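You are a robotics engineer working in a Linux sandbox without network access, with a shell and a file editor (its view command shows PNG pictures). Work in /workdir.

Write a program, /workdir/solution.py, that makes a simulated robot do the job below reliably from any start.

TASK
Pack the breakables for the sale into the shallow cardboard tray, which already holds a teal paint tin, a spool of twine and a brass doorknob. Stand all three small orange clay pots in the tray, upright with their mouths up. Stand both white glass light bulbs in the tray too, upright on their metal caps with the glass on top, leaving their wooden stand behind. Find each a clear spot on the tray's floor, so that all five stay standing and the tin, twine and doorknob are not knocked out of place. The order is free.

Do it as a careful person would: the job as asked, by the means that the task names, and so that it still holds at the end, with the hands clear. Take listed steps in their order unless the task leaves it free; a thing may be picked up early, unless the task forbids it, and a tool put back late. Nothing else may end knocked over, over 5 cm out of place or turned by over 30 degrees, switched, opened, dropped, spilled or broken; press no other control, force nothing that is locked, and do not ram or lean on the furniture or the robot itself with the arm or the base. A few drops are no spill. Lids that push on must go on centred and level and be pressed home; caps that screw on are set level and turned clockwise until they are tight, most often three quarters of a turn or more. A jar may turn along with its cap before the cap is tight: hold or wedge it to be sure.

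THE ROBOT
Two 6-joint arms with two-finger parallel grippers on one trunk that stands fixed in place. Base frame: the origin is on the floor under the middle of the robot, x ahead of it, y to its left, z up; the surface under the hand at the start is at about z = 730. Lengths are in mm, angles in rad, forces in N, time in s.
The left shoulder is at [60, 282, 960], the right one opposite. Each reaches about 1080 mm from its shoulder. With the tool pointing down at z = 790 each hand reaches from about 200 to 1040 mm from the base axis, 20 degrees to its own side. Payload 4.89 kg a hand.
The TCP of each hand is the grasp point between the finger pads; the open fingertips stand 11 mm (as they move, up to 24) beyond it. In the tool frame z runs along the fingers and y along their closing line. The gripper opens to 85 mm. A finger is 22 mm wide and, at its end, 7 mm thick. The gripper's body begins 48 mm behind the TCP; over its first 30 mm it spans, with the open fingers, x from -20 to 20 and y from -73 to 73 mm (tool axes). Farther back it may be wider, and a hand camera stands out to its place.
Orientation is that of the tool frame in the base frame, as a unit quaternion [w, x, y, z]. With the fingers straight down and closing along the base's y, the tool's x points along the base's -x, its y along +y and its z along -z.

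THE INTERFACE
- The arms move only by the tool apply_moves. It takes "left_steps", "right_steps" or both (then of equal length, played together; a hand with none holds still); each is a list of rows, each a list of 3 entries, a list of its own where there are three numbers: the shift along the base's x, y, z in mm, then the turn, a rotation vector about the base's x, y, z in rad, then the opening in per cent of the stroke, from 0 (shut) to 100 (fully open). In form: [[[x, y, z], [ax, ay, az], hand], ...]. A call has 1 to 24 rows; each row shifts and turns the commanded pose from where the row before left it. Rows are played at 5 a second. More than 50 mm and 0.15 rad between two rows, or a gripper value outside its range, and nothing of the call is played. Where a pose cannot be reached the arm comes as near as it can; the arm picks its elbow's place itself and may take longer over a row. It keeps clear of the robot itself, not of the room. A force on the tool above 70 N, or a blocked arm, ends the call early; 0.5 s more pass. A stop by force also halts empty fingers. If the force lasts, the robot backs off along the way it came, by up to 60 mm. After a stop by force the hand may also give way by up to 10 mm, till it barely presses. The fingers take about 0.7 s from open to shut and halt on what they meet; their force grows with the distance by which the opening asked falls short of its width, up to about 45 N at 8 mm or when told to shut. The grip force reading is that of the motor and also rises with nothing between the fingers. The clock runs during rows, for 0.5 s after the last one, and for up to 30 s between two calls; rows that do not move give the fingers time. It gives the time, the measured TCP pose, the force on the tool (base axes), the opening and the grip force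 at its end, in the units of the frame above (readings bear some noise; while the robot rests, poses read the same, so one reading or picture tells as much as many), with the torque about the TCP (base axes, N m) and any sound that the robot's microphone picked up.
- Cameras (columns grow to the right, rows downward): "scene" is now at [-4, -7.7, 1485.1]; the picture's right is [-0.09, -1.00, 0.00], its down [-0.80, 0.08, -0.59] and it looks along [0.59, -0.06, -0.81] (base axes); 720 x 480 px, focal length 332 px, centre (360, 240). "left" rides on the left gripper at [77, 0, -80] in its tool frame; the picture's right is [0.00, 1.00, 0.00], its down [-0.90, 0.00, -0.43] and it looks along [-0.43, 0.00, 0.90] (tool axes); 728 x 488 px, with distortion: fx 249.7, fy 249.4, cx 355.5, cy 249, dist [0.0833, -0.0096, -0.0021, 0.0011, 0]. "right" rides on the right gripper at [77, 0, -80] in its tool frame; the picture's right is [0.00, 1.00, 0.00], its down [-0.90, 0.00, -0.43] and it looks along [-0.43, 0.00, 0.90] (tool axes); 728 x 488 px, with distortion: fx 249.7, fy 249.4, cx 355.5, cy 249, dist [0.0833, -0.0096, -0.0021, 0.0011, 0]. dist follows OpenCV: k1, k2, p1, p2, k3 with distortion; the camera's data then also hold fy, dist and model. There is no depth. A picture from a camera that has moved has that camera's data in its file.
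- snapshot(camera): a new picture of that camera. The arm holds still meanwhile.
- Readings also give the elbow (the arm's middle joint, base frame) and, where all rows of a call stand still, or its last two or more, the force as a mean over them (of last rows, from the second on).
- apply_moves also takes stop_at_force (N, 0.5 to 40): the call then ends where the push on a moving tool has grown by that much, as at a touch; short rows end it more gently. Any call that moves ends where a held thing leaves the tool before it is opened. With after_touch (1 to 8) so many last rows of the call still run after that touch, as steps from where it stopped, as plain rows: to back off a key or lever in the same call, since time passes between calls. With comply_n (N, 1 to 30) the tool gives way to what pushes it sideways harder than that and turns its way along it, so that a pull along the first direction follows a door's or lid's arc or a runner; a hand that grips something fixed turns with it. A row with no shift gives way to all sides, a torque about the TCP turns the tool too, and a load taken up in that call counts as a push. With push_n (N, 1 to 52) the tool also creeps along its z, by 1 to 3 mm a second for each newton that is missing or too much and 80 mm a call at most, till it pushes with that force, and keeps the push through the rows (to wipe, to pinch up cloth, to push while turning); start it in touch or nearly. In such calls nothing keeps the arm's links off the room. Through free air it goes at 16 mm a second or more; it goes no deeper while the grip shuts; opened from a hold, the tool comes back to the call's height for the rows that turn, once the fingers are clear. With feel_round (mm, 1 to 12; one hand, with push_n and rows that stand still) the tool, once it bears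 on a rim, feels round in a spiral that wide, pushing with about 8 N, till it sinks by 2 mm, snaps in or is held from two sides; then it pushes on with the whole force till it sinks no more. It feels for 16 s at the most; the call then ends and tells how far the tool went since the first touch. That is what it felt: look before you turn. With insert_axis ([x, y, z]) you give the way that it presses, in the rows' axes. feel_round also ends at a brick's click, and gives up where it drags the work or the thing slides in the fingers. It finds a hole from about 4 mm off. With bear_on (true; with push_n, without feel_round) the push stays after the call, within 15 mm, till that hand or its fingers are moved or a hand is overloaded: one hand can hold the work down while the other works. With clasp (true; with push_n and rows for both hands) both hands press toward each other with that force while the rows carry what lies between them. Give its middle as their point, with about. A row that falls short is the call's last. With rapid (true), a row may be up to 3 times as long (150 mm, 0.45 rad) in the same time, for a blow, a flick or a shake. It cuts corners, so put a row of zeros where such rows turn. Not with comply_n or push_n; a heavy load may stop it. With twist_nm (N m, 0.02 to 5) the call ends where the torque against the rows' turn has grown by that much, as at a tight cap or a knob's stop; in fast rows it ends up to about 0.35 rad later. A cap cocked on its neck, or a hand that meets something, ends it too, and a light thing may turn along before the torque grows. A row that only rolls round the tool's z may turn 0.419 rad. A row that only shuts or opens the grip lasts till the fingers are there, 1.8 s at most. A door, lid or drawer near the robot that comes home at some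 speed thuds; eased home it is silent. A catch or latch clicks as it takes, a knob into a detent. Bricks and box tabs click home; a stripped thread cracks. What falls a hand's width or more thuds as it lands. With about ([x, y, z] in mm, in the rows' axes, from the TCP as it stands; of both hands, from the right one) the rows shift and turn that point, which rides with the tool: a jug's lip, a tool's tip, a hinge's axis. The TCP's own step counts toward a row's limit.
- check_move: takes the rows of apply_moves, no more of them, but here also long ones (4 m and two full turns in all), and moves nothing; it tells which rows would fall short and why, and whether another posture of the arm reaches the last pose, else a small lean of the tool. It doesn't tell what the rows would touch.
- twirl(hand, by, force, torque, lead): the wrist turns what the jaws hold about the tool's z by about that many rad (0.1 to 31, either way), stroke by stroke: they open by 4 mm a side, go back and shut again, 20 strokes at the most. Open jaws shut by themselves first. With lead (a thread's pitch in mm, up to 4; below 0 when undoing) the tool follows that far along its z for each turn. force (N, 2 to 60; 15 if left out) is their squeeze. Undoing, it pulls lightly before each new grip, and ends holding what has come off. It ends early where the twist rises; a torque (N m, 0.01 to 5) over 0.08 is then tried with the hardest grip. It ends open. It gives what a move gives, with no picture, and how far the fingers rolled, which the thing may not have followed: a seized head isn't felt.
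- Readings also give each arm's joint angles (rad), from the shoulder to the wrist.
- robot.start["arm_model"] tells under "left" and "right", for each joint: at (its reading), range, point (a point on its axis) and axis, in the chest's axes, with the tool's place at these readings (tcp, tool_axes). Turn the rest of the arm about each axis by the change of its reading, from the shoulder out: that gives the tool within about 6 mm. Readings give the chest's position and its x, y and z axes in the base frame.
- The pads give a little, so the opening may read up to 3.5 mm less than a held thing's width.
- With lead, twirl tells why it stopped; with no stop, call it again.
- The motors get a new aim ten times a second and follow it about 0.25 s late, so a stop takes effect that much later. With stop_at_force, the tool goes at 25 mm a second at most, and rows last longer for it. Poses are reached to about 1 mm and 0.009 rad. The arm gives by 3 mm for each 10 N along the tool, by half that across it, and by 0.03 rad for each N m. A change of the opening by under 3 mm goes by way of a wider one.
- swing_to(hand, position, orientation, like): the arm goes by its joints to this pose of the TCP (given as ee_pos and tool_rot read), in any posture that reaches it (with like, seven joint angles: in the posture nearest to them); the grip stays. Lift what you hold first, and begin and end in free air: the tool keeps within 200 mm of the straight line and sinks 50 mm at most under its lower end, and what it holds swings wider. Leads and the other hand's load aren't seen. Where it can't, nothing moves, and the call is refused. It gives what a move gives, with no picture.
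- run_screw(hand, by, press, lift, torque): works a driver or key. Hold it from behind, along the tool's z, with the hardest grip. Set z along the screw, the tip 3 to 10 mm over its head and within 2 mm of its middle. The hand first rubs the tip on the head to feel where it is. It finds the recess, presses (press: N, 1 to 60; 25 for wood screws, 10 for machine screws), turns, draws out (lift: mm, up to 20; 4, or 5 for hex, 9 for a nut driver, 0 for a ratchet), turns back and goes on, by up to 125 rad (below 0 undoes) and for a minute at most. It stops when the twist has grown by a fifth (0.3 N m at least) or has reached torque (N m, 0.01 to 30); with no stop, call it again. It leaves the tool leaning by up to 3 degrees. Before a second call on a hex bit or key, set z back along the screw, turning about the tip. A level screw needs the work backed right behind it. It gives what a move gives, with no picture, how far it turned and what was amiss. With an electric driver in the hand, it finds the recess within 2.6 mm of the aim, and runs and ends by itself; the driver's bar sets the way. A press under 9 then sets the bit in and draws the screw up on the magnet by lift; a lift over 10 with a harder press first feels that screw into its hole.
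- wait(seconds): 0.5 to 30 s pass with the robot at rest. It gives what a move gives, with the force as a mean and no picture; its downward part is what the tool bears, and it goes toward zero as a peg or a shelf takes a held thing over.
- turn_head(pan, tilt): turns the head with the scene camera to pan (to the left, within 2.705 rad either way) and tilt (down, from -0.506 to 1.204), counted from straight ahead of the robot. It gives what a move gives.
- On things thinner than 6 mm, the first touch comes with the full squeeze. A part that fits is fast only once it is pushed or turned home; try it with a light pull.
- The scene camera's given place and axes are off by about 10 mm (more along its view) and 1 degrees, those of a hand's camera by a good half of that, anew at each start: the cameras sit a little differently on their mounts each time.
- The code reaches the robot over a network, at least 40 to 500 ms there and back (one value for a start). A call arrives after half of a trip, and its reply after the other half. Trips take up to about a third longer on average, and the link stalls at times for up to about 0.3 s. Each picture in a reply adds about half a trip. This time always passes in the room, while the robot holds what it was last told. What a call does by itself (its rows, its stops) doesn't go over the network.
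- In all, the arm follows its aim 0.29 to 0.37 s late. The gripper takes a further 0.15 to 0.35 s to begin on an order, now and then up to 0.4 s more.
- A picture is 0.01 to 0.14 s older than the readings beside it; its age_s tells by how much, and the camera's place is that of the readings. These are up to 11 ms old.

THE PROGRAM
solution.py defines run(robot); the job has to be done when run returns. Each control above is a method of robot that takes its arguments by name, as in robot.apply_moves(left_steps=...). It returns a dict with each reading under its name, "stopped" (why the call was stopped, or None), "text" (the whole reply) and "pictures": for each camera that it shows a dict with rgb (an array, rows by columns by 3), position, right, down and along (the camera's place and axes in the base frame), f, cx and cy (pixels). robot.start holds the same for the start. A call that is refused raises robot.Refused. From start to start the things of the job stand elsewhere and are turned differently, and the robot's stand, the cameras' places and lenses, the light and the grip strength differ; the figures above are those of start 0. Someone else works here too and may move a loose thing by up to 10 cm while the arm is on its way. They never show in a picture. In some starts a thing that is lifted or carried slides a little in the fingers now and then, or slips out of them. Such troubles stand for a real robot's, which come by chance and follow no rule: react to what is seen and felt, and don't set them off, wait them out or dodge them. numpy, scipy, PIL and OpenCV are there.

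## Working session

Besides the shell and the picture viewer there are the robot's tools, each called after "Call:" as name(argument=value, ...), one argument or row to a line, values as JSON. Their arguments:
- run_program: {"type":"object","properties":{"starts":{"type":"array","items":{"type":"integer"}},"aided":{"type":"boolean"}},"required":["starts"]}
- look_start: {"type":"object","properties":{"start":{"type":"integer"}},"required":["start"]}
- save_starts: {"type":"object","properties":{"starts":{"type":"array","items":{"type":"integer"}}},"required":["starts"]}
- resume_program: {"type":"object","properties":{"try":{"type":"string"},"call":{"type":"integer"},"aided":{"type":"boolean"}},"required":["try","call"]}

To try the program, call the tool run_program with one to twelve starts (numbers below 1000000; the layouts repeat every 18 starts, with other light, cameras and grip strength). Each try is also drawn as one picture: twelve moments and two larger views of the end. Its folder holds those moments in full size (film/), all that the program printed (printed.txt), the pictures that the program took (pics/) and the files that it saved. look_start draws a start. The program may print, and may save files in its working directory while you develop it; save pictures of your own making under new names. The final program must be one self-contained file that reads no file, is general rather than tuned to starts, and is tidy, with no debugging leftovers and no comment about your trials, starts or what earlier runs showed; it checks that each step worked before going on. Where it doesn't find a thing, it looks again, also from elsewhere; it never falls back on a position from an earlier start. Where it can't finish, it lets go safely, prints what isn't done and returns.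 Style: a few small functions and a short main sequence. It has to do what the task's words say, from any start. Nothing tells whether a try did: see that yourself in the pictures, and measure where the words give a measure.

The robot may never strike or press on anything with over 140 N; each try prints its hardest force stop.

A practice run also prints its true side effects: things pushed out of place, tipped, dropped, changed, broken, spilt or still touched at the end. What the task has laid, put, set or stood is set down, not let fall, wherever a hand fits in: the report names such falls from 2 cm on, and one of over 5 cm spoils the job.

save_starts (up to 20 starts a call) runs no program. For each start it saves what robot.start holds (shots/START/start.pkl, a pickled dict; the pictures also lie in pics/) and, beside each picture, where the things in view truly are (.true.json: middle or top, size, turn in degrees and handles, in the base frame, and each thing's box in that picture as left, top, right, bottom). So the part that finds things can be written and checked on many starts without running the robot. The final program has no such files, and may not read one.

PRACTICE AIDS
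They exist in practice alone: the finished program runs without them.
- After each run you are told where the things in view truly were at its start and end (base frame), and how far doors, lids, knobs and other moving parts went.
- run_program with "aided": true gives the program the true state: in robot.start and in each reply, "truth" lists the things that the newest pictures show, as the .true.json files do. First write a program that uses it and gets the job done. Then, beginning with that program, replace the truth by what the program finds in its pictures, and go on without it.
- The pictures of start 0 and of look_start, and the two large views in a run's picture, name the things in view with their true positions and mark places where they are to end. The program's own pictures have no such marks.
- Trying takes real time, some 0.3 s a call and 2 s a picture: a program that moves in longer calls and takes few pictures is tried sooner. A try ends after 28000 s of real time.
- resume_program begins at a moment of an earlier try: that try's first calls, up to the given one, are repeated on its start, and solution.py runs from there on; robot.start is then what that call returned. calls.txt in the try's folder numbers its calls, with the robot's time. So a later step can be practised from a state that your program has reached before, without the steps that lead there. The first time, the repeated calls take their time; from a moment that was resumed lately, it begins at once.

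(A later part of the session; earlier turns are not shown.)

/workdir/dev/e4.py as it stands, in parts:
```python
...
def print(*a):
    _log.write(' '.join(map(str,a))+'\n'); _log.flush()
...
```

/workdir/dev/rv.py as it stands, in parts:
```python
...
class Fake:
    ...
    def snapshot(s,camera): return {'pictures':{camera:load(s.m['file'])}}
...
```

```bash
cd /workdir; cat solution.py | head -c 29000
```

```text
"""Stand three clay pots and two light bulbs on clear spots of the cardboard tray.

Lengths are in mm and places in the robot's base frame; angles are in degrees.
"""
import functools
import itertools
from collections import namedtuple
from dataclasses import dataclass, replace

import cv2
import numpy as np
from scipy import ndimage, optimize
from scipy.spatial.transform import Rotation

UP = np.array([0.0, 0.0, 1.0])
TABLE = 730.0
FLOOR, RIM = TABLE + 4, TABLE + 55  # of the tray
TRAY = np.array([115.0, 175.0])  # half of its inside
CRUISE = TABLE + 210  # an empty hand clears everything at this height
WANTED = {"pot": 3, "bulb": 2}
ATTEMPTS = 16  # at taking a thing to the tray, in all
RESIDENTS = ("tin", "knob", "twine")  # what the tray already holds
PROFILES = {  # (height, radius) along each thing's axis; of a bulb only the glass
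    "pot": [(0, 26), (56, 37), (56, 42), (71, 42)],
    "bulb": [(27, 12), (42, 15), (78, 30.5), (101, 21), (109, 1)],
    "tin": [(0, 43), (90, 43), (90, 45), (99, 45)],
    "twine": [(0, 35), (60, 35)],
    "knob": [(0, 25), (6, 25), (10, 10), (28, 10), (42, 25), (54, 22), (60, 5)],
}
MIDDLE = {"pot": 45, "bulb": 78, "tin": 80, "twine": 50, "knob": 45}
LEVELS = {"pot": [TABLE], "bulb": [TABLE, TABLE + 8]}  # outside the tray: the table, the bulbs' stand
RESTING = {"pot": (82, 26), "bulb": (77, 13)}  # on its side: the tilt of its axis, the height of its foot
SURE = {"pot": 0.55, "bulb": 0.7}  # share of an outline that must be seen to believe in the thing
SURVEY = [  # of the left hand, mirrored for the right: place, heading, lean
    ((520, 280, 950), -55, -10),
    ((500, 440, 950), 45, 5),
    ((520, 440, 1030), 0, -10),
]
SWEEP = [np.array([x, y, RIM]) for y in (0, 350, -350, 650, -650) for x in (900, 650, 400)]


class Stuck(Exception):
    """The job cannot go on."""


# ---------------------------------------------------------------- geometry

def unit(vector):
    return vector / np.linalg.norm(vector, axis=-1, keepdims=True)


def about(axis, degrees):
    return Rotation.from_euler(axis, degrees, degrees=True).as_matrix()


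def pointing(heading=0, lean=0):
    """Tool axes with the fingers down, leaning towards the heading."""
    return about("z", heading) @ about("y", -lean) @ np.diag([-1.0, 1.0, -1.0])


def angle_between(turn, other):
    return np.degrees(Rotation.from_matrix(turn @ other.T).magnitude())


def frame_along(axis):
    """The level frame, tipped the shortest way to have its z along axis."""
    return Rotation.align_vectors([axis], [UP])[0].as_matrix()


def grid(centre, half, z, step):
    x, y = (c + step * np.arange(-(h // step), h // step + 1) for c, h in zip(centre, np.broadcast_to(half, 2)))
    return np.stack(np.broadcast_arrays(x[:, None], y[None, :], float(z)), -1)


def hand_parts(width):
    """Points that fill the pads, knuckles, palm, body and camera, in the tool frame."""
    inner, tip = width / 2, 24 - 13 * (width / 85) ** 2
    boxes = [
        ((-11, 11), (inner, inner + 10), (tip - 38, tip)),
        ((-11, 11), (-inner - 10, -inner), (tip - 38, tip)),
        ((-16, 16), (-inner - 30, inner + 30), (-50, tip - 46)),
        ((-20, 20), (-73, 73), (-78, -48)),
        ((-53, 37), (-45, 45), (-200, -82)),
        ((60, 100), (-16, 16), (-120, -80)),
    ]
    fill = lambda low, high: np.linspace(low, high, min(int((high - low) / 8) + 2, 12))
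    return [np.array(list(itertools.product(*(fill(*side) for side in box)))) for box in boxes]


@dataclass(eq=False)
class Thing:
    kind: str
    foot: np.ndarray
    axis: np.ndarray
    score: float = 0.0

    @property
    def middle(self):
        return self.foot + MIDDLE[self.kind] * self.axis

    @property
    def upright(self):
        return self.axis[2] > 0.98

    @property
    def radius(self):
        return max(radius for _, radius in PROFILES[self.kind])

    def rings(self):
        height, radius = np.array(PROFILES[self.kind], float).T[:, :, None, None]
        angle = np.linspace(0, 2 * np.pi, 32, endpoint=False)
        circle = np.column_stack([np.cos(angle), np.sin(angle)]) @ frame_along(self.axis).T[:2]
        return self.foot + height * self.axis + radius * circle

    def distance(self, points):
        """About how far the points lie outside the thing."""
        height, radius = np.array(PROFILES[self.kind], float).T
        along = (points - self.foot) @ self.axis
        out = np.linalg.norm(points - self.foot - along[..., None] * self.axis, axis=-1)
        return np.maximum(out - np.interp(along, height, radius), np.maximum(-along, along - height[-1]))

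    def outline(self, eye):
        """Points round the silhouette as it is seen from eye, and their outward normals."""
        rays = self.rings() - eye
        sight = rays.mean((0, 1))
        plane = frame_along(unit(sight)).T[:2]
        flat = rays @ plane.T * (sight @ sight / (rays @ sight))[..., None]
        mask = np.zeros((400, 400), np.uint8)
        for pair in zip(flat, flat[1:]):
            cv2.fillConvexPoly(mask, cv2.convexHull(np.int32(np.vstack(pair) * 16 + 1600.5)), 1, shift=3)
        border = max(cv2.findContours(mask, cv2.RETR_EXTERNAL, cv2.CHAIN_APPROX_NONE)[0], key=len)[:, 0]
        border = ndimage.gaussian_filter1d((border - 200) / 2, 3, axis=0, mode="wrap")
        normals = unit(np.roll(border, -2, 0) - np.roll(border, 2, 0))[:, ::-1] * [-1, 1]
        some = np.linspace(0, len(border), 64, endpoint=False).astype(int)
        return eye + sight + border[some] @ plane, normals[some] @ plane


@dataclass
class Tray:
    centre: np.ndarray
    yaw: float
    score: float

    def local(self, points):
        return ((points - self.centre) @ about("z", self.yaw))[..., :2]

    def outside(self, points):
        """How far the points lie outside the inner faces of the walls."""
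        return (np.abs(self.local(points)) - TRAY).max(-1)

    def distance(self, points):
        return np.maximum(np.abs(self.outside(points) - 2) - 3, points[..., 2] - RIM)


# ------------------------------------------------------------------ seeing

def ramp(value, zero, one):
    return np.clip((value - zero) / (one - zero), 0, 1)


def band_pass(image, fine, coarse):
    return cv2.GaussianBlur(image, (0, 0), fine) - cv2.GaussianBlur(image, (0, 0), coarse)


def colour_maps(rgb):
    """How much each pixel looks like each thing, with the light's colour taken out."""
    red, green, blue = np.log(cv2.GaussianBlur(rgb.astype(np.float32), (0, 0), 0.7) + 6).transpose(2, 0, 1)
    bright = green > np.percentile(green, 70)
    a, b, light = (c - np.median(c[bright]) for c in (red - green, green - blue, green))
    return {
        "pot": ramp(a - b / 2, 0.12, 0.29) * ramp(a - b / 2, 0.9, 0.6) * ramp(b, -0.05, 0.08),
        "bulb": 4 * ramp(light - np.maximum(2 * a + 3 * b, -3 * (a + b + 0.4)), -1.3, 0.8),
        "tin": ramp(-a - b, -0.1, 0.25),
        "twine": ramp(b - 1.2 * a, 0.04, 0.18) * ramp(b - a, 0.7, 0.45),
        "knob": ramp(b - a, 0.35, 0.7),
        "rim": light - a - b,
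        "light": light,
    }


class View:
    """A picture as colour maps, with its camera corrected by mount (a shift and a turn)."""

    def __init__(self, picture, mount=np.zeros(6), hidden=()):
        self.picture = picture
        self.seat(mount)
        self.maps = colour_maps(np.asarray(picture["rgb"]))
        for part, image in itertools.product(hidden, self.maps.values()):
            cv2.fillConvexPoly(image, cv2.convexHull(self.pixels(part).astype(np.int32)), np.nan)

    def seat(self, mount):
        axes = np.column_stack([self.picture[key] for key in ("right", "down", "along")])
        self.eye = self.picture["position"] + axes @ mount[:3]
        self.axes = axes @ Rotation.from_rotvec(mount[3:]).as_matrix()

    def pixels(self, points):
        lens = self.picture
        local = (points - self.eye) @ self.axes
        x, y = (np.clip(local[..., k] / np.maximum(local[..., 2], 1e-3), -2, 2) for k in (0, 1))
        k1, k2, p1, p2, k3 = lens.get("dist", np.zeros(5))
        r2 = np.minimum(x * x + y * y, 4)
        gain = 1 + r2 * (k1 + r2 * (k2 + r2 * k3))
        u = lens["f"] * (x * gain + 2 * p1 * x * y + p2 * (r2 + 2 * x * x)) + lens["cx"]
        v = lens.get("fy", lens["f"]) * (y * gain + 2 * p2 * x * y + p1 * (r2 + 2 * y * y)) + lens["cy"]
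        return np.stack([u, v], -1).astype(np.float32)

    def sample(self, name, points):
        """A map's values at the points; NaN where they are not in view."""
        return cv2.remap(self.maps[name], self.pixels(points), None, cv2.INTER_LINEAR, borderValue=np.nan)


def seen_mean(values):
    return np.nansum(values, 0) / np.maximum(np.isfinite(values).sum(0), 1)


def best(fits):
    return max(fits, key=lambda fit: fit.score)


def table_matches(first, second):
    """Pairs of places where the two views put the same patch of the table."""
    plane = grid((first.eye + second.eye)[:2] / 2, 400, TABLE, 1)
    images = [np.nan_to_num(view.sample("light", plane)) for view in (first, second)]
    one, other = (np.clip(band_pass(image, 1.5, 10), -0.25, 0.25) for image in images)
    peak = lambda m: (m[0] - m[2]) / (2 * (m[0] - 2 * m[1] + m[2]) - 1e-9)
    pairs = []
    for r, c in itertools.product(range(50, 750, 25), repeat=2):
        patch = one[r - 20:r + 21, c - 20:c + 21]
        if patch.std() > 0.015:
            match = cv2.matchTemplate(other[r - 48:r + 49, c - 48:c + 49], patch, cv2.TM_CCOEFF_NORMED)
            i, j = np.unravel_index(match.argmax(), match.shape)
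            if match[i, j] > 0.75 and 0 < i < 56 and 0 < j < 56:
                shift = [i - 28 + peak(match[i - 1:i + 2, j]), j - 28 + peak(match[i, j - 1:j + 2]), 0]
                pairs.append([plane[r, c], plane[r, c] + shift])
    return np.reshape(pairs, (-1, 2, 3))


def calibrate(views):
    """Find the mount that makes one camera's views agree on the table's grain, and apply it."""
    sights = []
    for pair in itertools.combinations(views, 2):
        places = table_matches(*pair)
        sights.append([(view, (places[:, k] - view.eye) @ view.axes) for k, view in enumerate(pair)])

    def on_table(view, rays):
        rays = rays @ view.axes.T
        return (view.eye + rays * (TABLE - view.eye[2]) / rays[:, 2:])[:, :2].ravel()

    def misfit(mount):
        for view in views:
            view.seat(mount)
        return np.concatenate([on_table(*a) - on_table(*b) for a, b in sights] + [mount / scale / 20])

    mount, scale = np.zeros(6), np.repeat([1, 0.002], 3)
    for tolerance in (4, 1.5, 0.5):
        mount = optimize.least_squares(misfit, mount, loss="cauchy", f_scale=tolerance, x_scale=scale).x
    misfit(mount)
    return mount


def find_tray(views, centre, span, step, yaws):
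    """The rectangle within span of centre that best follows the inner edge of a light rim."""
    found = []
    for yaw in yaws:
        plane = grid((0, 0), TRAY + span + 9, RIM, step) @ about("z", yaw).T + [*centre[:2], 0]
        maps, score = np.array([view.sample("rim", plane) for view in views]), 0
        for axis, sign in itertools.product((0, 1), (1, -1)):
            at = lambda image, mm: np.roll(image, -sign * round(mm / step), axis - 2)
            edge = seen_mean(np.tanh(3 * (at(maps, 3) - at(maps, -3))))
            score += at(ndimage.uniform_filter1d(edge, int(2 * TRAY[1 - axis] / step) | 1, 1 - axis), TRAY[axis]) / 4
        score[np.linalg.norm(plane[..., :2] - centre[:2], axis=-1) > span] = -1
        found.append(Tray(plane.reshape(-1, 3)[score.argmax()], yaw, score.max()))
    return best(found)


def agreement(views, thing, shifts=np.zeros((1, 3)), blur=1.8):
    """For each shift of the thing, the share of its outline that runs along a border of its colour."""
    total = seen = 0
    for view in views:
        points, normals = thing.outline(view.eye)
        reach = normals * max(blur, np.linalg.norm(thing.middle - view.eye) / 170)
        inner, outer = (view.sample(thing.kind, points + side + shifts[:, None]) for side in (-reach, reach))
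        total = total + np.nansum(np.tanh(2 * (inner - outer)), 1) / len(points)
        seen = seen + np.isfinite(inner - outer).mean(1)
    return total / np.maximum(seen, 0.75 * min(len(views), 2))


def slide(views, thing, stages=((33, 3), (4, 1), (1, 0.25))):
    """The thing, shifted on its level to where it agrees best with the views."""
    for span, step in stages:
        shifts = grid((0, 0), span, 0, step).reshape(-1, 3)
        scores = agreement(views, thing, shifts)
        thing = replace(thing, foot=thing.foot + shifts[scores.argmax()], score=scores.max())
    return thing


def standing(views, kind, point, levels):
    """The best fit near point of a thing that stands upright on one of the levels."""
    return best(slide(views, Thing(kind, np.array([*point[:2], z]), UP)) for z in levels)


def polish(views, thing):
    """The thing, shifted and tipped freely to where it agrees best with the views."""
    def moved(change):
        axis = unit(frame_along(thing.axis) @ [*change[3:] / 50, 1])
        return Thing(thing.kind, thing.middle + change[:3] - MIDDLE[thing.kind] * axis, axis)

    change = np.zeros(5)
    for blur in (5, 1.8):
        simplex = change + 1.5 * blur * np.eye(6, 5)
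        result = optimize.minimize(lambda c: -agreement(views, moved(c), blur=blur)[0], change, method="Nelder-Mead",
                                   options={"initial_simplex": simplex, "xatol": 0.3, "fatol": 0.002})
        change = result.x
    return replace(moved(change), score=-result.fun)


def lying(views, guess, level):
    """The best fit near the guess of a thing that rests on its side on a level."""
    tilt, height = RESTING[guess.kind]
    fits = []
    for heading in np.degrees(np.arctan2(guess.axis[1], guess.axis[0])) + np.arange(-12, 13, 2):
        axis = about("z", heading) @ about("y", tilt) @ UP
        foot = guess.middle - MIDDLE[guess.kind] * axis
        fits.append(slide(views, Thing(guess.kind, np.array([*foot[:2], level + height]), axis), ((9, 1.5), (1, 0.5))))
    return best(fits)


def tumbled(views, kind, point, level):
    """The best fit near point of a thing that has fallen: on its side, unless it clearly leans or stands."""
    shifts = np.vstack([grid((0, 0), 20, z, 5).reshape(-1, 3) for z in range(0, 61, 12)])
    tries = []
    for tilt, count in ((0, 1), (28, 8), (55, 14), (80, 18), (180, 1)):
        for heading in np.arange(count) * 360 / count:
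            axis = about("z", heading) @ about("y", tilt) @ UP
            thing = Thing(kind, point - MIDDLE[kind] * axis, axis)
            thing.foot += (level - min(thing.rings()[..., 2].min(), thing.foot[2])) * UP
            scores = agreement(views, thing, shifts, blur=5)
            tries.append(replace(thing, foot=thing.foot + shifts[scores.argmax()], score=scores.max()))
    tries.sort(key=lambda thing: -thing.score)
    free = best(polish(views, thing) for thing in tries[:3])
    resting = lying(views, free, level)
    return resting if resting.score > free.score - 0.1 else free


def blobs(views, kind, centre, half, z, count):
    """The places at height z that stand out most in the thing's colour."""
    plane = grid(centre[:2], half, z, 4)
    mean = seen_mean(np.array([view.sample(kind, plane) for view in views])).astype(np.float32)
    blob = band_pass(mean, 4.5, 10)
    peaks = (blob == ndimage.maximum_filter(blob, 9)) & (blob > 0.03)
    return plane[peaks][np.argsort(-blob[peaks])[:count]]


def find_resident(views, tray, kind):
    points = [tray.centre, *blobs(views, kind, tray.centre, TRAY, FLOOR + MIDDLE[kind], 4)]
    return best(standing(views, kind, point, [FLOOR]) for point in points)


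# ------------------------------------------------------------------ moving

class Arm:
    def __init__(self, robot, side):
        self.robot, self.side = robot, side
        self.sign = 1 if side == "left" else -1
        self.base = np.array([60, 380 * self.sign])
        self.mount, self.opening, self.stopped = np.zeros(6), 85.0, None
        self.read(robot.start)

    def read(self, reply):
        w, x, y, z = reply[self.side + "_tool_rot"]
        self.turn = Rotation.from_quat([x, y, z, w]).as_matrix()
        self.place = np.array(reply[self.side + "_ee_pos"], float)
        self.width = reply[self.side + "_width"]

    def bearing(self, point):
        """The heading and the distance of a point, as seen from the arm's base."""
        x, y = point[:2] - self.base
        return np.degrees(np.arctan2(y, x)), np.hypot(x, y)

    def row(self, start, end, parts=1):
        spin = Rotation.from_matrix(end[1] @ start[1].T).as_rotvec()
        return [((end[0] - start[0]) / parts).tolist(), (spin / parts).tolist(), self.opening / 0.85]

    def play(self, rows=(), **options):
        """Play the rows, then pause, so that the arm and the fingers are at rest when they are read."""
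        rows = [*rows] + [[[0, 0, 0], [0, 0, 0], self.opening / 0.85]] * 2
        for first in range(0, len(rows), 24):
            reply = self.robot.apply_moves(**{self.side + "_steps": rows[first:first + 24]}, **options)
            self.read(reply)
            self.stopped = reply["stopped"]
            if self.stopped:
                break

    def move(self, place, turn=None, step=45, **options):
        """Go straight to a pose; False if the hand was stopped or fell short."""
        start, end = (self.place, self.turn), (np.asarray(place, float), self.turn if turn is None else turn)
        shift, spin, _ = self.row(start, end)
        parts = int(max(np.linalg.norm(shift) / step, np.linalg.norm(spin) / 0.14)) + 1
        self.play([self.row(start, end, parts)] * parts, **options)
        return not self.stopped and np.linalg.norm(self.place - end[0]) < 8 and angle_between(self.turn, end[1]) < 4

    def grip(self, opening):
        self.opening = opening
        self.play()

    def reaches(self, poses):
        poses = [(self.place, self.turn), *poses]
        rows = [self.row(*pair) for pair in zip(poses, poses[1:])]
        try:
            return "every row is in reach" in self.robot.check_move(**{self.side + "_steps": rows})["text"]
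        except self.robot.Refused:
            return False

    def rise(self, z=CRUISE):
        return self.place[2] > z - 5 or self.move([*self.place[:2], z])

    def travel(self, place, turn):
        """Take the empty hand to a pose above everything, or as near to it as the arm can."""
        self.rise()
        self.move(place, turn)
        if self.stopped:
            raise Stuck(f"the {self.side} arm was stopped on its way")

    def park(self):
        self.travel([480, 480 * self.sign, 1020], pointing())

    def look(self):
        """A view from the hand, once it has come to rest, with the fingers masked out."""
        self.play()
        picture = self.robot.snapshot(camera=self.side)["pictures"][self.side]
        parts = [(part - part.mean(0)) * 1.25 + part.mean(0) for part in hand_parts(self.width)[:4]]
        return View(picture, self.mount, [self.place + part @ self.turn.T for part in parts])

    def study(self, point):
        """Two views of a point from above, from either side of it."""
        heading, distance = self.bearing(point)
        slant = np.clip((distance - 660) / 5.5, 0, 45)
        heading, views = heading if slant else 0, []
        turn = pointing(heading, slant - 10)
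        eye = point - 350 * pointing(heading, slant)[:, 2]
        self.opening = 85
        for side in (80 * self.sign, -80 * self.sign):
            self.travel(eye + turn @ [-77, side, 80], turn)
            views.append(self.look())
        return views


# ------------------------------------------------------------------ knowing

class Bench:
    """The two arms, and what is known of the tray and the things."""

    def __init__(self, robot):
        self.robot = robot
        self.arms = [Arm(robot, "left"), Arm(robot, "right")]
        self.busy, self.tray, self.things = None, None, []
        self.homes = {}  # where in the tray its residents first stood
        self.placed = []  # where in the tray something was set down
        self.touched = set()  # the kinds that may no longer stand upright
        self.failed = []  # poses of the hand that did not work

    def use(self, arm):
        """Make room for an arm by parking the other."""
        if self.busy not in (None, arm):
            self.busy.park()
        self.busy = arm
        return arm

    def study(self, point):
        arm = self.busy if self.busy and abs(point[1]) < 150 else self.arms[int(point[1] < 0)]
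        return self.use(arm).study(point)

    def in_tray(self, thing):
        return self.tray.outside(thing.middle) < 0

    def levels(self, kind, point):
        return [FLOOR] if self.tray.outside(point) < 0 else LEVELS[kind]

    def packed(self, thing):
        """Whether it stands upright in the tray where it was set down, rather than where it fell."""
        set_down = any(np.linalg.norm(self.tray.local(thing.foot) - spot) < 25 for spot in self.placed)
        return thing.kind in WANTED and thing.upright and self.in_tray(thing) and set_down

    def missing(self, kind):
        return WANTED[kind] - sum(thing.kind == kind for thing in self.things)

    def free(self, point):
        return all(thing.distance(point) > 10 for thing in self.things)

    def note(self, thing):
        """Believe in a good fit; of something that lies among the table's clutter, only in a very good one."""
        sure = thing.score > SURE[thing.kind] + (0 if thing.upright or self.in_tray(thing) else 0.13)
        if sure and self.missing(thing.kind) and self.free(thing.middle):
            self.things.append(thing)

    def update(self, views, centre, half):
        """Replace what is known of the pots and bulbs in an area by what the views show."""
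        for kind in WANTED:
            old = [t for t in self.things if t.kind == kind and (abs(t.middle - centre)[:2] < half).all()]
            self.things = [thing for thing in self.things if thing not in old]
            points = [t.middle for t in old] + list(blobs(views, kind, centre, half, TABLE + MIDDLE[kind], 12))
            fits = [standing(views, kind, point, self.levels(kind, point)) for point in points]
            for thing in sorted(fits, key=lambda fit: -fit.score):
                self.note(thing)
            for point in points[:len(old) + 5]:
                if kind in self.touched and self.missing(kind) and self.free(point):
                    self.note(tumbled(views, kind, point, self.levels(kind, point)[0]))

    def inspect(self):
        """Look into the tray from where it was last seen, or else from elsewhere, and note all that is in it."""
        for point in [self.tray.centre, *SWEEP]:
            views = self.study(point)
            rough = find_tray(views, point, 200, 3, range(-45, 46, 3))
            tray = find_tray(views, rough.centre, 6, 1, rough.yaw + np.arange(-2, 2.1, 0.5))
            residents = [find_resident(views, tray, kind) for kind in RESIDENTS]
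            if tray.score > 0.45 and all(thing.score > 0.2 for thing in residents):
                break
        else:
            raise Stuck("the tray with its tin, knob and twine was not found")
        self.tray, self.things = tray, residents + [thing for thing in self.things if thing.kind in WANTED]
        self.homes = self.homes or {thing.kind: tray.local(thing.foot) for thing in residents}
        self.update(views, tray.centre, np.array([150, 220]))

    def search(self, points=SWEEP):
        """Look over the table, part by part, till every pot and bulb is accounted for."""
        for point in points:
            if any(map(self.missing, WANTED)):
                self.update(self.study(point), point, np.array([190, 230]))

    def survey(self):
        """Calibrate the hand cameras, and take a first look for the tray and the breakables."""
        views = []
        for arm in self.arms:
            for (x, y, z), heading, lean in SURVEY:
                arm.travel([x, y * arm.sign, z], pointing(heading * arm.sign, lean))
                views.append(arm.look())
            arm.mount = calibrate(views[-len(SURVEY):])
        scene = View(self.robot.snapshot(camera="scene")["pictures"]["scene"])
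        self.tray = find_tray([scene], np.array([550, 0]), 300, 3, range(-45, 46, 3))
        self.update(views, np.array([700, 0, TABLE]), np.array([450, 700]))


# ----------------------------------------------------------------- planning

# A grasp in the frame of the upright thing, with the openings to come with, to ask for, and to exceed when holding.
Grasp = namedtuple("Grasp", "point turn wide shut held cost")
GRASPS = {
    "pot": [Grasp((0, 0, 58), pointing(0, lean), 85, 62, 68, abs(lean) / 5 - 6) for lean in (30, -30, 48, -48)]
    + [Grasp((0, 34.5 * side, 65), about("x", -10 * side) @ pointing(), 26, 0, 2, 14) for side in (1, -1)],
    "bulb": [Grasp((0, 0, 73), pointing(0, lean), 73, 49, 53, cost)
             for lean, cost in ((32, 0), (42, 8), (-42, 12), (-62, 16))],
}


@dataclass(eq=False)
class Hold:
    """A pose of the hand in which it has a thing in a given grasp."""
    thing: Thing
    grasp: Grasp
    place: np.ndarray
    turn: np.ndarray
    cost: float = 0.0

    @property
    def near(self):
        return self.place - (60 if self.thing.kind == "pot" else 75) * self.turn[:, 2]

    def route(self):
        """The poses on the way down to the thing and up with it, or the other way round."""
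        above = lambda point: np.array([*point[:2], CRUISE])
        return [(point, self.turn) for point in (above(self.near), self.near, self.place, above(self.place))]


def lay_out(tray, things, count):
    """Spots for count more things that leave the widest gaps all round."""
    taken = np.array([tray.local(thing.middle) for thing in things])
    radii = np.array([thing.radius for thing in things])
    first, second = np.triu_indices(count, 1)

    def gaps(flat):
        spots = flat.reshape(-1, 2)
        return np.concatenate([
            (TRAY - 38 - spots).ravel(), (TRAY - 38 + spots).ravel(),
            (np.linalg.norm(spots[:, None] - taken, axis=-1) - radii - 42).ravel(),
            np.linalg.norm(spots[first] - spots[second], axis=-1) - 84])

    rule = {"type": "ineq", "fun": lambda v: gaps(v[1:]) - v[0]}
    starts = np.random.default_rng(0).uniform(-TRAY + 40, TRAY - 40, (30, count, 2))
    tries = [optimize.minimize(lambda v: -v[0], np.r_[0, s.ravel()], constraints=rule).x[1:] for s in starts]
    widest = max(tries, key=lambda flat: gaps(flat).min())
    return [tray.centre + about("z", tray.yaw) @ [x, y, FLOOR - RIM] for x, y in widest.reshape(-1, 2)]


def clear_spots(bench, thing):
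    """The spots left for the thing, nearest first. Bulbs get the far ones, where the hand leans over the pots."""
    settled = [t for t in bench.things if t.kind in RESIDENTS or bench.packed(t)]
    pots, bulbs = (count - sum(t.kind == kind for t in settled) for kind, count in WANTED.items())
    spots = sorted(lay_out(bench.tray, settled, pots + bulbs), key=lambda spot: spot[0])
    return sorted(spots[:pots] if thing.kind == "pot" else spots[pots:], key=lambda s: np.linalg.norm(s - thing.foot))


def holds(bench, arm, thing, grasp, itself):
    """The best ways round the thing's axis to have it in this grasp: with room for the hand, and easy on the arm."""
    hand = np.vstack(hand_parts(grasp.wide))
    others = [t for t in bench.things if t is not itself and np.linalg.norm(t.middle - thing.middle) < 250]
    heading, distance = arm.bearing(thing.foot)
    easiest = pointing(heading, 30 if distance > 480 else -30)
    found = []
    for spin in range(0, 360, 10):
        frame = frame_along(thing.axis) @ about("z", spin)
        hold = Hold(thing, grasp, thing.foot + frame @ grasp.point, frame @ grasp.turn)
        points = np.vstack([hold.place + hand @ hold.turn.T, (hold.place + hold.near) / 2 + hand @ hold.turn.T])
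        room = min(points[:, 2].min() - TABLE, *(t.distance(points).min() for t in [bench.tray, *others]))
        twist = angle_between(hold.turn, easiest)
        failures = sum(np.linalg.norm(f.place - hold.place) < 30 and angle_between(f.turn, hold.turn) < 35
                       for f in bench.failed)
        if room > 1 and twist < 120:
            found.append(replace(hold, cost=twist / 15 - min(room, 10) + 8 * failures))
    return sorted(found, key=lambda hold: hold.cost)[:10]


def plan(bench, thing):
    """An arm, and its holds for taking the thing and for standing it on a clear spot."""
    for spot in clear_spots(bench, thing):
        for arm in sorted(bench.arms, key=lambda arm: -arm.sign * (thing.foot[1] + spot[1] / 2)):
            pairs = [pair for grasp in GRASPS[thing.kind] for pair in itertools.product(
                holds(bench, arm, thing, grasp, thing), holds(bench, arm, Thing(thing.kind, spot, UP), grasp, thing))]
            pairs.sort(key=lambda p
```

```bash
cd /workdir; sed -n '/^def plan/,$p' solution.py; cat dev/mont.py; cat dev/mk.sh; P=runs/033_start5013/pics; python dev/mont.py /tmp/a.png 3 0.9 $P/072_right.png $P/085_right.png $P/088_right.png $P/105_right.png $P/123_right.png $P/126_right.png; python dev/mont.py /tmp/b.png 3 0.9 $P/151_left.png $P/154_left.png $P/162_left.png $P/181_left.png $P/184_left.png $P/199_left.png
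```

```text
def plan(bench, thing):
    """An arm, and its holds for taking the thing and for standing it on a clear spot."""
    for spot in clear_spots(bench, thing):
        for arm in sorted(bench.arms, key=lambda arm: -arm.sign * (thing.foot[1] + spot[1] / 2)):
            pairs = [pair for grasp in GRASPS[thing.kind] for pair in itertools.product(
                holds(bench, arm, thing, grasp, thing), holds(bench, arm, Thing(thing.kind, spot, UP), grasp, thing))]
            pairs.sort(key=lambda pair: pair[0].grasp.cost + pair[0].cost + pair[1].cost)
            in_reach = functools.cache(lambda hold: bench.use(arm).reaches(hold.route()))
            for take, put in itertools.islice((pair for pair in pairs if all(map(in_reach, pair))), 20):
                if arm.reaches(take.route() + put.route()[::-1]):
                    return arm, take, put
    raise Stuck(f"no way was found to take the {thing.kind} to a clear spot")


# ------------------------------------------------------------------ handling

def holding(arm, grasp):
    return arm.opening == grasp.shut and arm.width > grasp.held


def pick(arm, take):
    """Come close, check that the thing is still there, and close the fingers on it."""
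    arm.opening = take.grasp.wide
    arm.travel(*take.route()[0])
    if not arm.move(take.near, take.turn, step=5, stop_at_force=8):
        return False
    seen = slide([arm.look()], take.thing, ((14, 2), (2, 0.5)))
    shift = seen.foot - take.thing.foot
    if seen.score < 0.4 or np.linalg.norm(shift) > 11:
        return False
    if np.linalg.norm(take.near + shift - arm.place) > 3:
        arm.move(take.near + shift, take.turn)
    if arm.move(take.place + shift, take.turn, step=5, stop_at_force=4):
        arm.grip(take.grasp.shut)
    return holding(arm, take.grasp)


def carry(bench, arm, to):
    """Lift the held thing clear of all on its way, and bring it over its place."""
    way = np.linspace(arm.place, to.place, 30)[:, :2]
    gap = lambda thing: np.linalg.norm(way - thing.middle[:2], axis=1).min() - thing.radius - to.thing.radius
    passed = [thing for thing in bench.things if gap(thing) < 12]
    z = max([TABLE + 65] + [t.rings()[..., 2].max() for t in passed]) + 30 + to.grasp.point[2]
    return (arm.move(arm.place + 30 * UP, step=10) and arm.rise(z)
            and arm.move([*to.place[:2], z], to.turn) and holding(arm, to.grasp))


def lower(arm, place, turn):
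    """Lower the held thing till it touches, slowly over the last stretch."""
    if arm.move(place + 10 * UP, turn, step=5, stop_at_force=3):
        arm.move(place - 20 * UP, turn, step=2, stop_at_force=2)


def set_down(arm, put):
    """Lower the held thing; True if it then stands on its spot.

    An early touch means that it has slid down in the fingers or has met something: a look tells which.
    """
    lower(arm, put.place, put.turn)
    early = arm.place[2] - put.place[2]
    if not holding(arm, put.grasp) or early > 35:
        return False
    return early < 10 or slide([arm.look()], put.thing, ((8, 1),)).score > 0.3


def let_go(arm, grasp):
    arm.grip(grasp.wide)
    arm.move(arm.place - 55 * arm.turn[:, 2], step=15)
    arm.rise()


def stand_down(arm):
    """Set down whatever the hand may hold, and lift the hand clear."""
    if arm.width > arm.opening + 3:
        arm.move([*arm.place[:2], TABLE + 30], step=3, stop_at_force=2)
        arm.grip(min(arm.width + 14, 85))
    arm.rise()


def pack(bench, thing):
    """Take one thing to a clear spot; if that goes wrong, put it back or find it again."""
    arm, take, put = plan(bench, thing)
    bench.things.remove(thing)
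    bench.touched.add(thing.kind)
    taken = pick(arm, take)
    done = taken and carry(bench, arm, put) and set_down(arm, put)
    if done:
        bench.placed.append(bench.tray.local(put.thing.foot))
    elif holding(arm, take.grasp):
        bench.failed.append(put)
        carry(bench, arm, take)
        lower(arm, np.array([*arm.place[:2], take.place[2]]), arm.turn)
    elif not taken:
        bench.failed.append(take)
    last_place = np.array([*(arm.place if taken else thing.middle)[:2], RIM])
    let_go(arm, take.grasp)
    if not done:
        bench.search([last_place])


def next_thing(bench):
    """Whatever fell into the tray comes first, then the pots, then the bulbs, which tip most easily."""
    loose = [thing for thing in bench.things if thing.kind in WANTED and not bench.packed(thing)]
    order = lambda t: (not bench.in_tray(t), t.kind != "pot", t.foot[1] if t.kind == "pot" else -t.foot[1])
    return min(loose, key=order, default=None)


def report(bench):
    for kind, count in WANTED.items():
        packed = sum(thing.kind == kind and bench.packed(thing) for thing in bench.things)
        print("Done:" if packed == count else "Not done:", f"{packed} of {count} {kind}s seen standing in the tray.")
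    for thing in bench.things:
        if thing.kind in RESIDENTS and np.linalg.norm(bench.tray.local(thing.foot) - bench.homes[thing.kind]) > 30:
            print(f"The {thing.kind} is out of place.")


def run(robot):
    bench = Bench(robot)
    try:
        bench.survey()
        bench.inspect()
        for _ in range(ATTEMPTS):
            bench.search()
            thing = next_thing(bench)
            if thing is None:
                break
            pack(bench, thing)
            bench.inspect()
        bench.busy.park()
    except (Stuck, robot.Refused) as reason:
        print("Stopped:", reason)
        for arm in bench.arms:
            stand_down(arm)
    report(bench)
import sys
from PIL import Image, ImageDraw
def mont(files,out,cols=2,scale=1.0,rot=False):
    ims=[Image.open(f).convert('RGB') for f in files]
    w=int(728*scale);h=int(488*scale)
    W=Image.new('RGB',(w*cols,h*((len(ims)+cols-1)//cols)))
    for i,(im,f) in enumerate(zip(ims,files)):
        if rot and 'scene' not in f: im=im.rotate(180)
        im=im.resize((int(im.width*scale),int(im.height*scale)),Image.LANCZOS)
        ImageDraw.Draw(im).text((4,4),'/'.join(f.split('/')[-3:]),fill=(0,255,0))
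        W.paste(im,((i%cols)*w,(i//cols)*h))
    W.save(out)
if __name__=='__main__':
    mont(sys.argv[4:],sys.argv[1],int(sys.argv[2]),float(sys.argv[3]),True)
#!/bin/bash
cd /workdir; cat dev/sol.py "$@" dev/spy.py > solution.py; python3 -c "import ast;ast.parse(open('solution.py').read())"
```

View /workdir/runs/033_start5013/film.png

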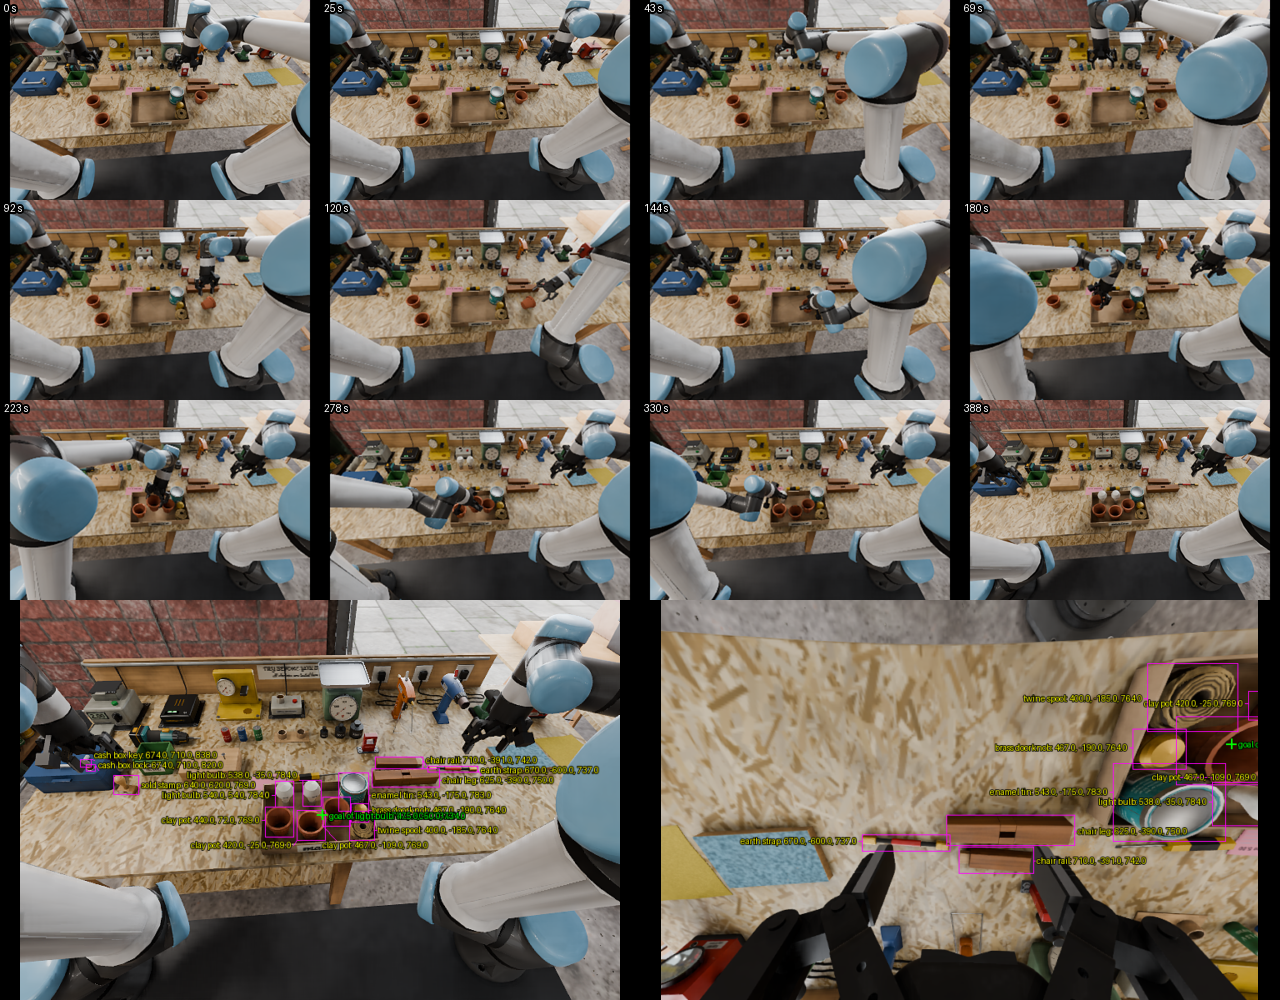

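View /tmp/a.png

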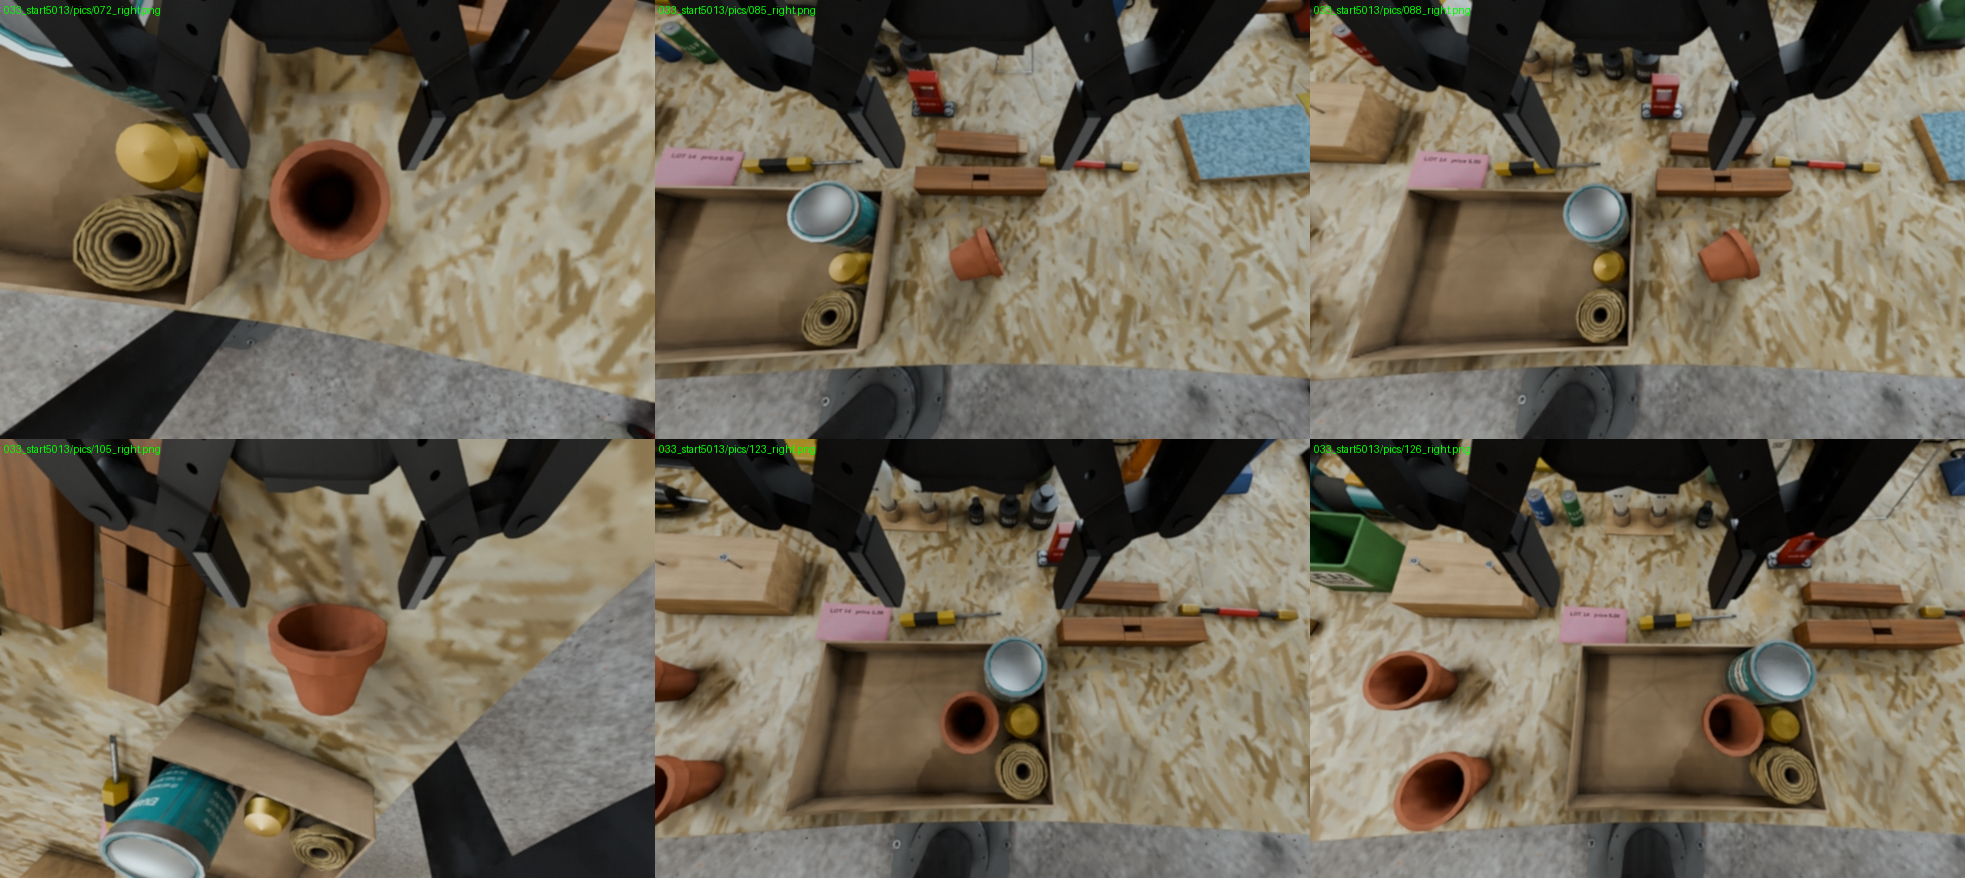

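View /tmp/b.png

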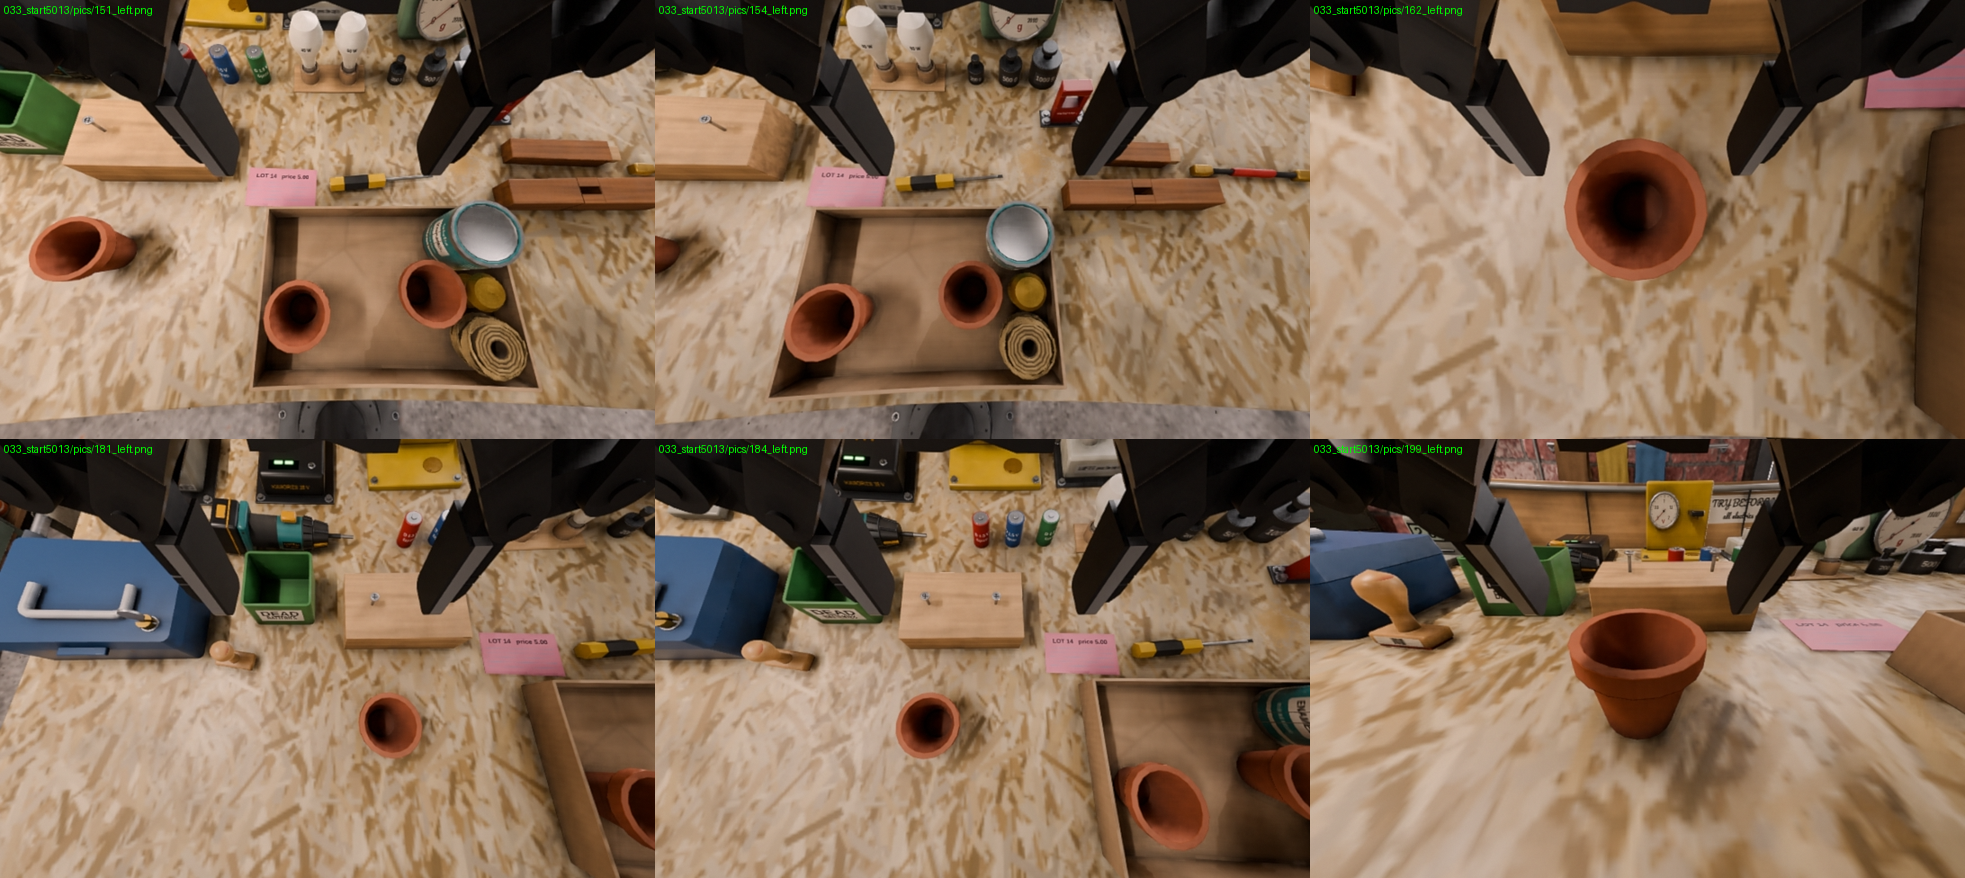

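```bash
cd /workdir; cat dev/audit.py; python dev/audit.py runs/033 runs/034 2>&1 | tail -30; ls runs | tail -22; for d in runs/*start50[0-2]*; do echo $d $(wc -l < $d/calls.txt) $(cmp -s $d/solution.py solution.py && echo same) $(tr '\n' ' ' < $d/printed.txt); done
```

```text
import sys, glob, os, json, numpy as np
from PIL import Image, ImageDraw
dirs = sorted(sum((glob.glob('runs/%s_start*' % p) for p in sys.argv[1:]), []), key=lambda d: int(d.split('start')[1]))
ends, odd = [], []
for d in dirs:
    calls = [l.split() for l in open(d + '/calls.txt')]
    kinds = ''.join(c[3][0] for c in calls)
    pics = sorted(f for f in glob.glob(d + '/pics/*.png') if not os.path.basename(f).startswith('000'))
    snaps = [i for i, k in enumerate(kinds) if k == 's']
    out = []
    for n, i in enumerate(snaps):
        if kinds[i-4:i] == 'caaa':      # the look before a grasp
            nxt = snaps[n+1] - i - 1
            out.append(nxt)
            if nxt < 11: odd.append((d, n, nxt, pics[n], pics[n+1]))
    print(d, len(calls), 'moves after each grasp look:', out, 'checks', kinds.count('c'))
    ends.append(pics[-1])
def sheet(files, out, cols, w, crop=None):
    ims = []
    for f in files:
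        im = Image.open(f).convert('RGB').rotate(180)
        if crop: im = im.crop(crop)
        im = im.resize((w, int(w * im.height / im.width)), Image.LANCZOS)
        ImageDraw.Draw(im).text((3, 3), f.split('/')[1][4:] + ' ' + f.split('/')[-1][:3], fill=(0, 255, 0))
        ims.append(im)
    h = ims[0].height
    W = Image.new('RGB', (w * cols, h * -(-len(ims) // cols)))
    for i, im in enumerate(ims): W.paste(im, (i % cols * w, i // cols * h))
    W.save(out)
sheet(ends, 'v.png', 6, 260, (140, 110, 600, 400))
if odd: sheet([o[3] for o in odd], 'v2.png', 5, 300)
Traceback (most recent call last):
  File "/workdir/dev/audit.py", line 30, in <module>
    sheet(ends, 'v.png', 6, 260, (140, 110, 600, 400))
    ~~~~~^^^^^^^^^^^^^^^^^^^^^^^^^^^^^^^^^^^^^^^^^^^^^
  File "/workdir/dev/audit.py", line 26, in sheet
    h = ims[0].height
        ~~~^^^
IndexError: list index out of range
029_start55
030_start43
031_start303
031_start34
032_start5004
032_start5005
032_start5006
032_start5007
032_start5008
032_start5009
032_start5010
032_start5011
032_start5012
033_start5013
033_start5014
033_start5015
033_start5016
033_start5017
033_start5018
033_start5019
033_start5020
033_start5021
runs/032_start5004 210 same Done: 3 of 3 pots seen standing in the tray. Done: 2 of 2 bulbs seen standing in the tray.
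runs/032_start5005 151 same Done: 3 of 3 pots seen standing in the tray. Done: 2 of 2 bulbs seen standing in the tray.
runs/032_start5006 173 same Done: 3 of 3 pots seen standing in the tray. Done: 2 of 2 bulbs seen standing in the tray.
runs/032_start5007 173 same Done: 3 of 3 pots seen standing in the tray. Done: 2 of 2 bulbs seen standing in the tray.
runs/032_start5008 153 same Done: 3 of 3 pots seen standing in the tray. Done: 2 of 2 bulbs seen standing in the tray.
runs/032_start5009 153 same Done: 3 of 3 pots seen standing in the tray. Done: 2 of 2 bulbs seen standing in the tray.
runs/032_start5010 150 same Done: 3 of 3 pots seen standing in the tray. Done: 2 of 2 bulbs seen standing in the tray.
runs/032_start5011 152 same Done: 3 of 3 pots seen standing in the tray. Done: 2 of 2 bulbs seen standing in the tray.
runs/032_start5012 150 same Done: 3 of 3 pots seen standing in the tray. Done: 2 of 2 bulbs seen standing in the tray.
runs/033_start5013 234 same Done: 3 of 3 pots seen standing in the tray. Done: 2 of 2 bulbs seen standing in the tray.
runs/033_start5014 151 same Done: 3 of 3 pots seen standing in the tray. Done: 2 of 2 bulbs seen standing in the tray.
runs/033_start5015 173 same Done: 3 of 3 pots seen standing in the tray. Done: 2 of 2 bulbs seen standing in the tray.
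runs/033_start5016 150 same Done: 3 of 3 pots seen standing in the tray. Done: 2 of 2 bulbs seen standing in the tray.
runs/033_start5017 152 same Done: 3 of 3 pots seen standing in the tray. Done: 2 of 2 bulbs seen standing in the tray.
runs/033_start5018 152 same Done: 3 of 3 pots seen standing in the tray. Done: 2 of 2 bulbs seen standing in the tray.
runs/033_start5019 173 same Done: 3 of 3 pots seen standing in the tray. Done: 2 of 2 bulbs seen standing in the tray.
runs/033_start5020 153 same Done: 3 of 3 pots seen standing in the tray. Done: 2 of 2 bulbs seen standing in the tray.
runs/033_start5021 152 same Done: 3 of 3 pots seen standing in the tray. Done: 2 of 2 bulbs seen standing in the tray.
```

```bash
cd /workdir; cat > solution.py <<'EOF'
def run(robot):
    print(robot.start["text"])
    for cam in ("left", "right", "scene"):
        robot.snapshot(camera=cam)
    print(robot.wait(seconds=1)["text"])
EOF
```

```text
(no output)
```

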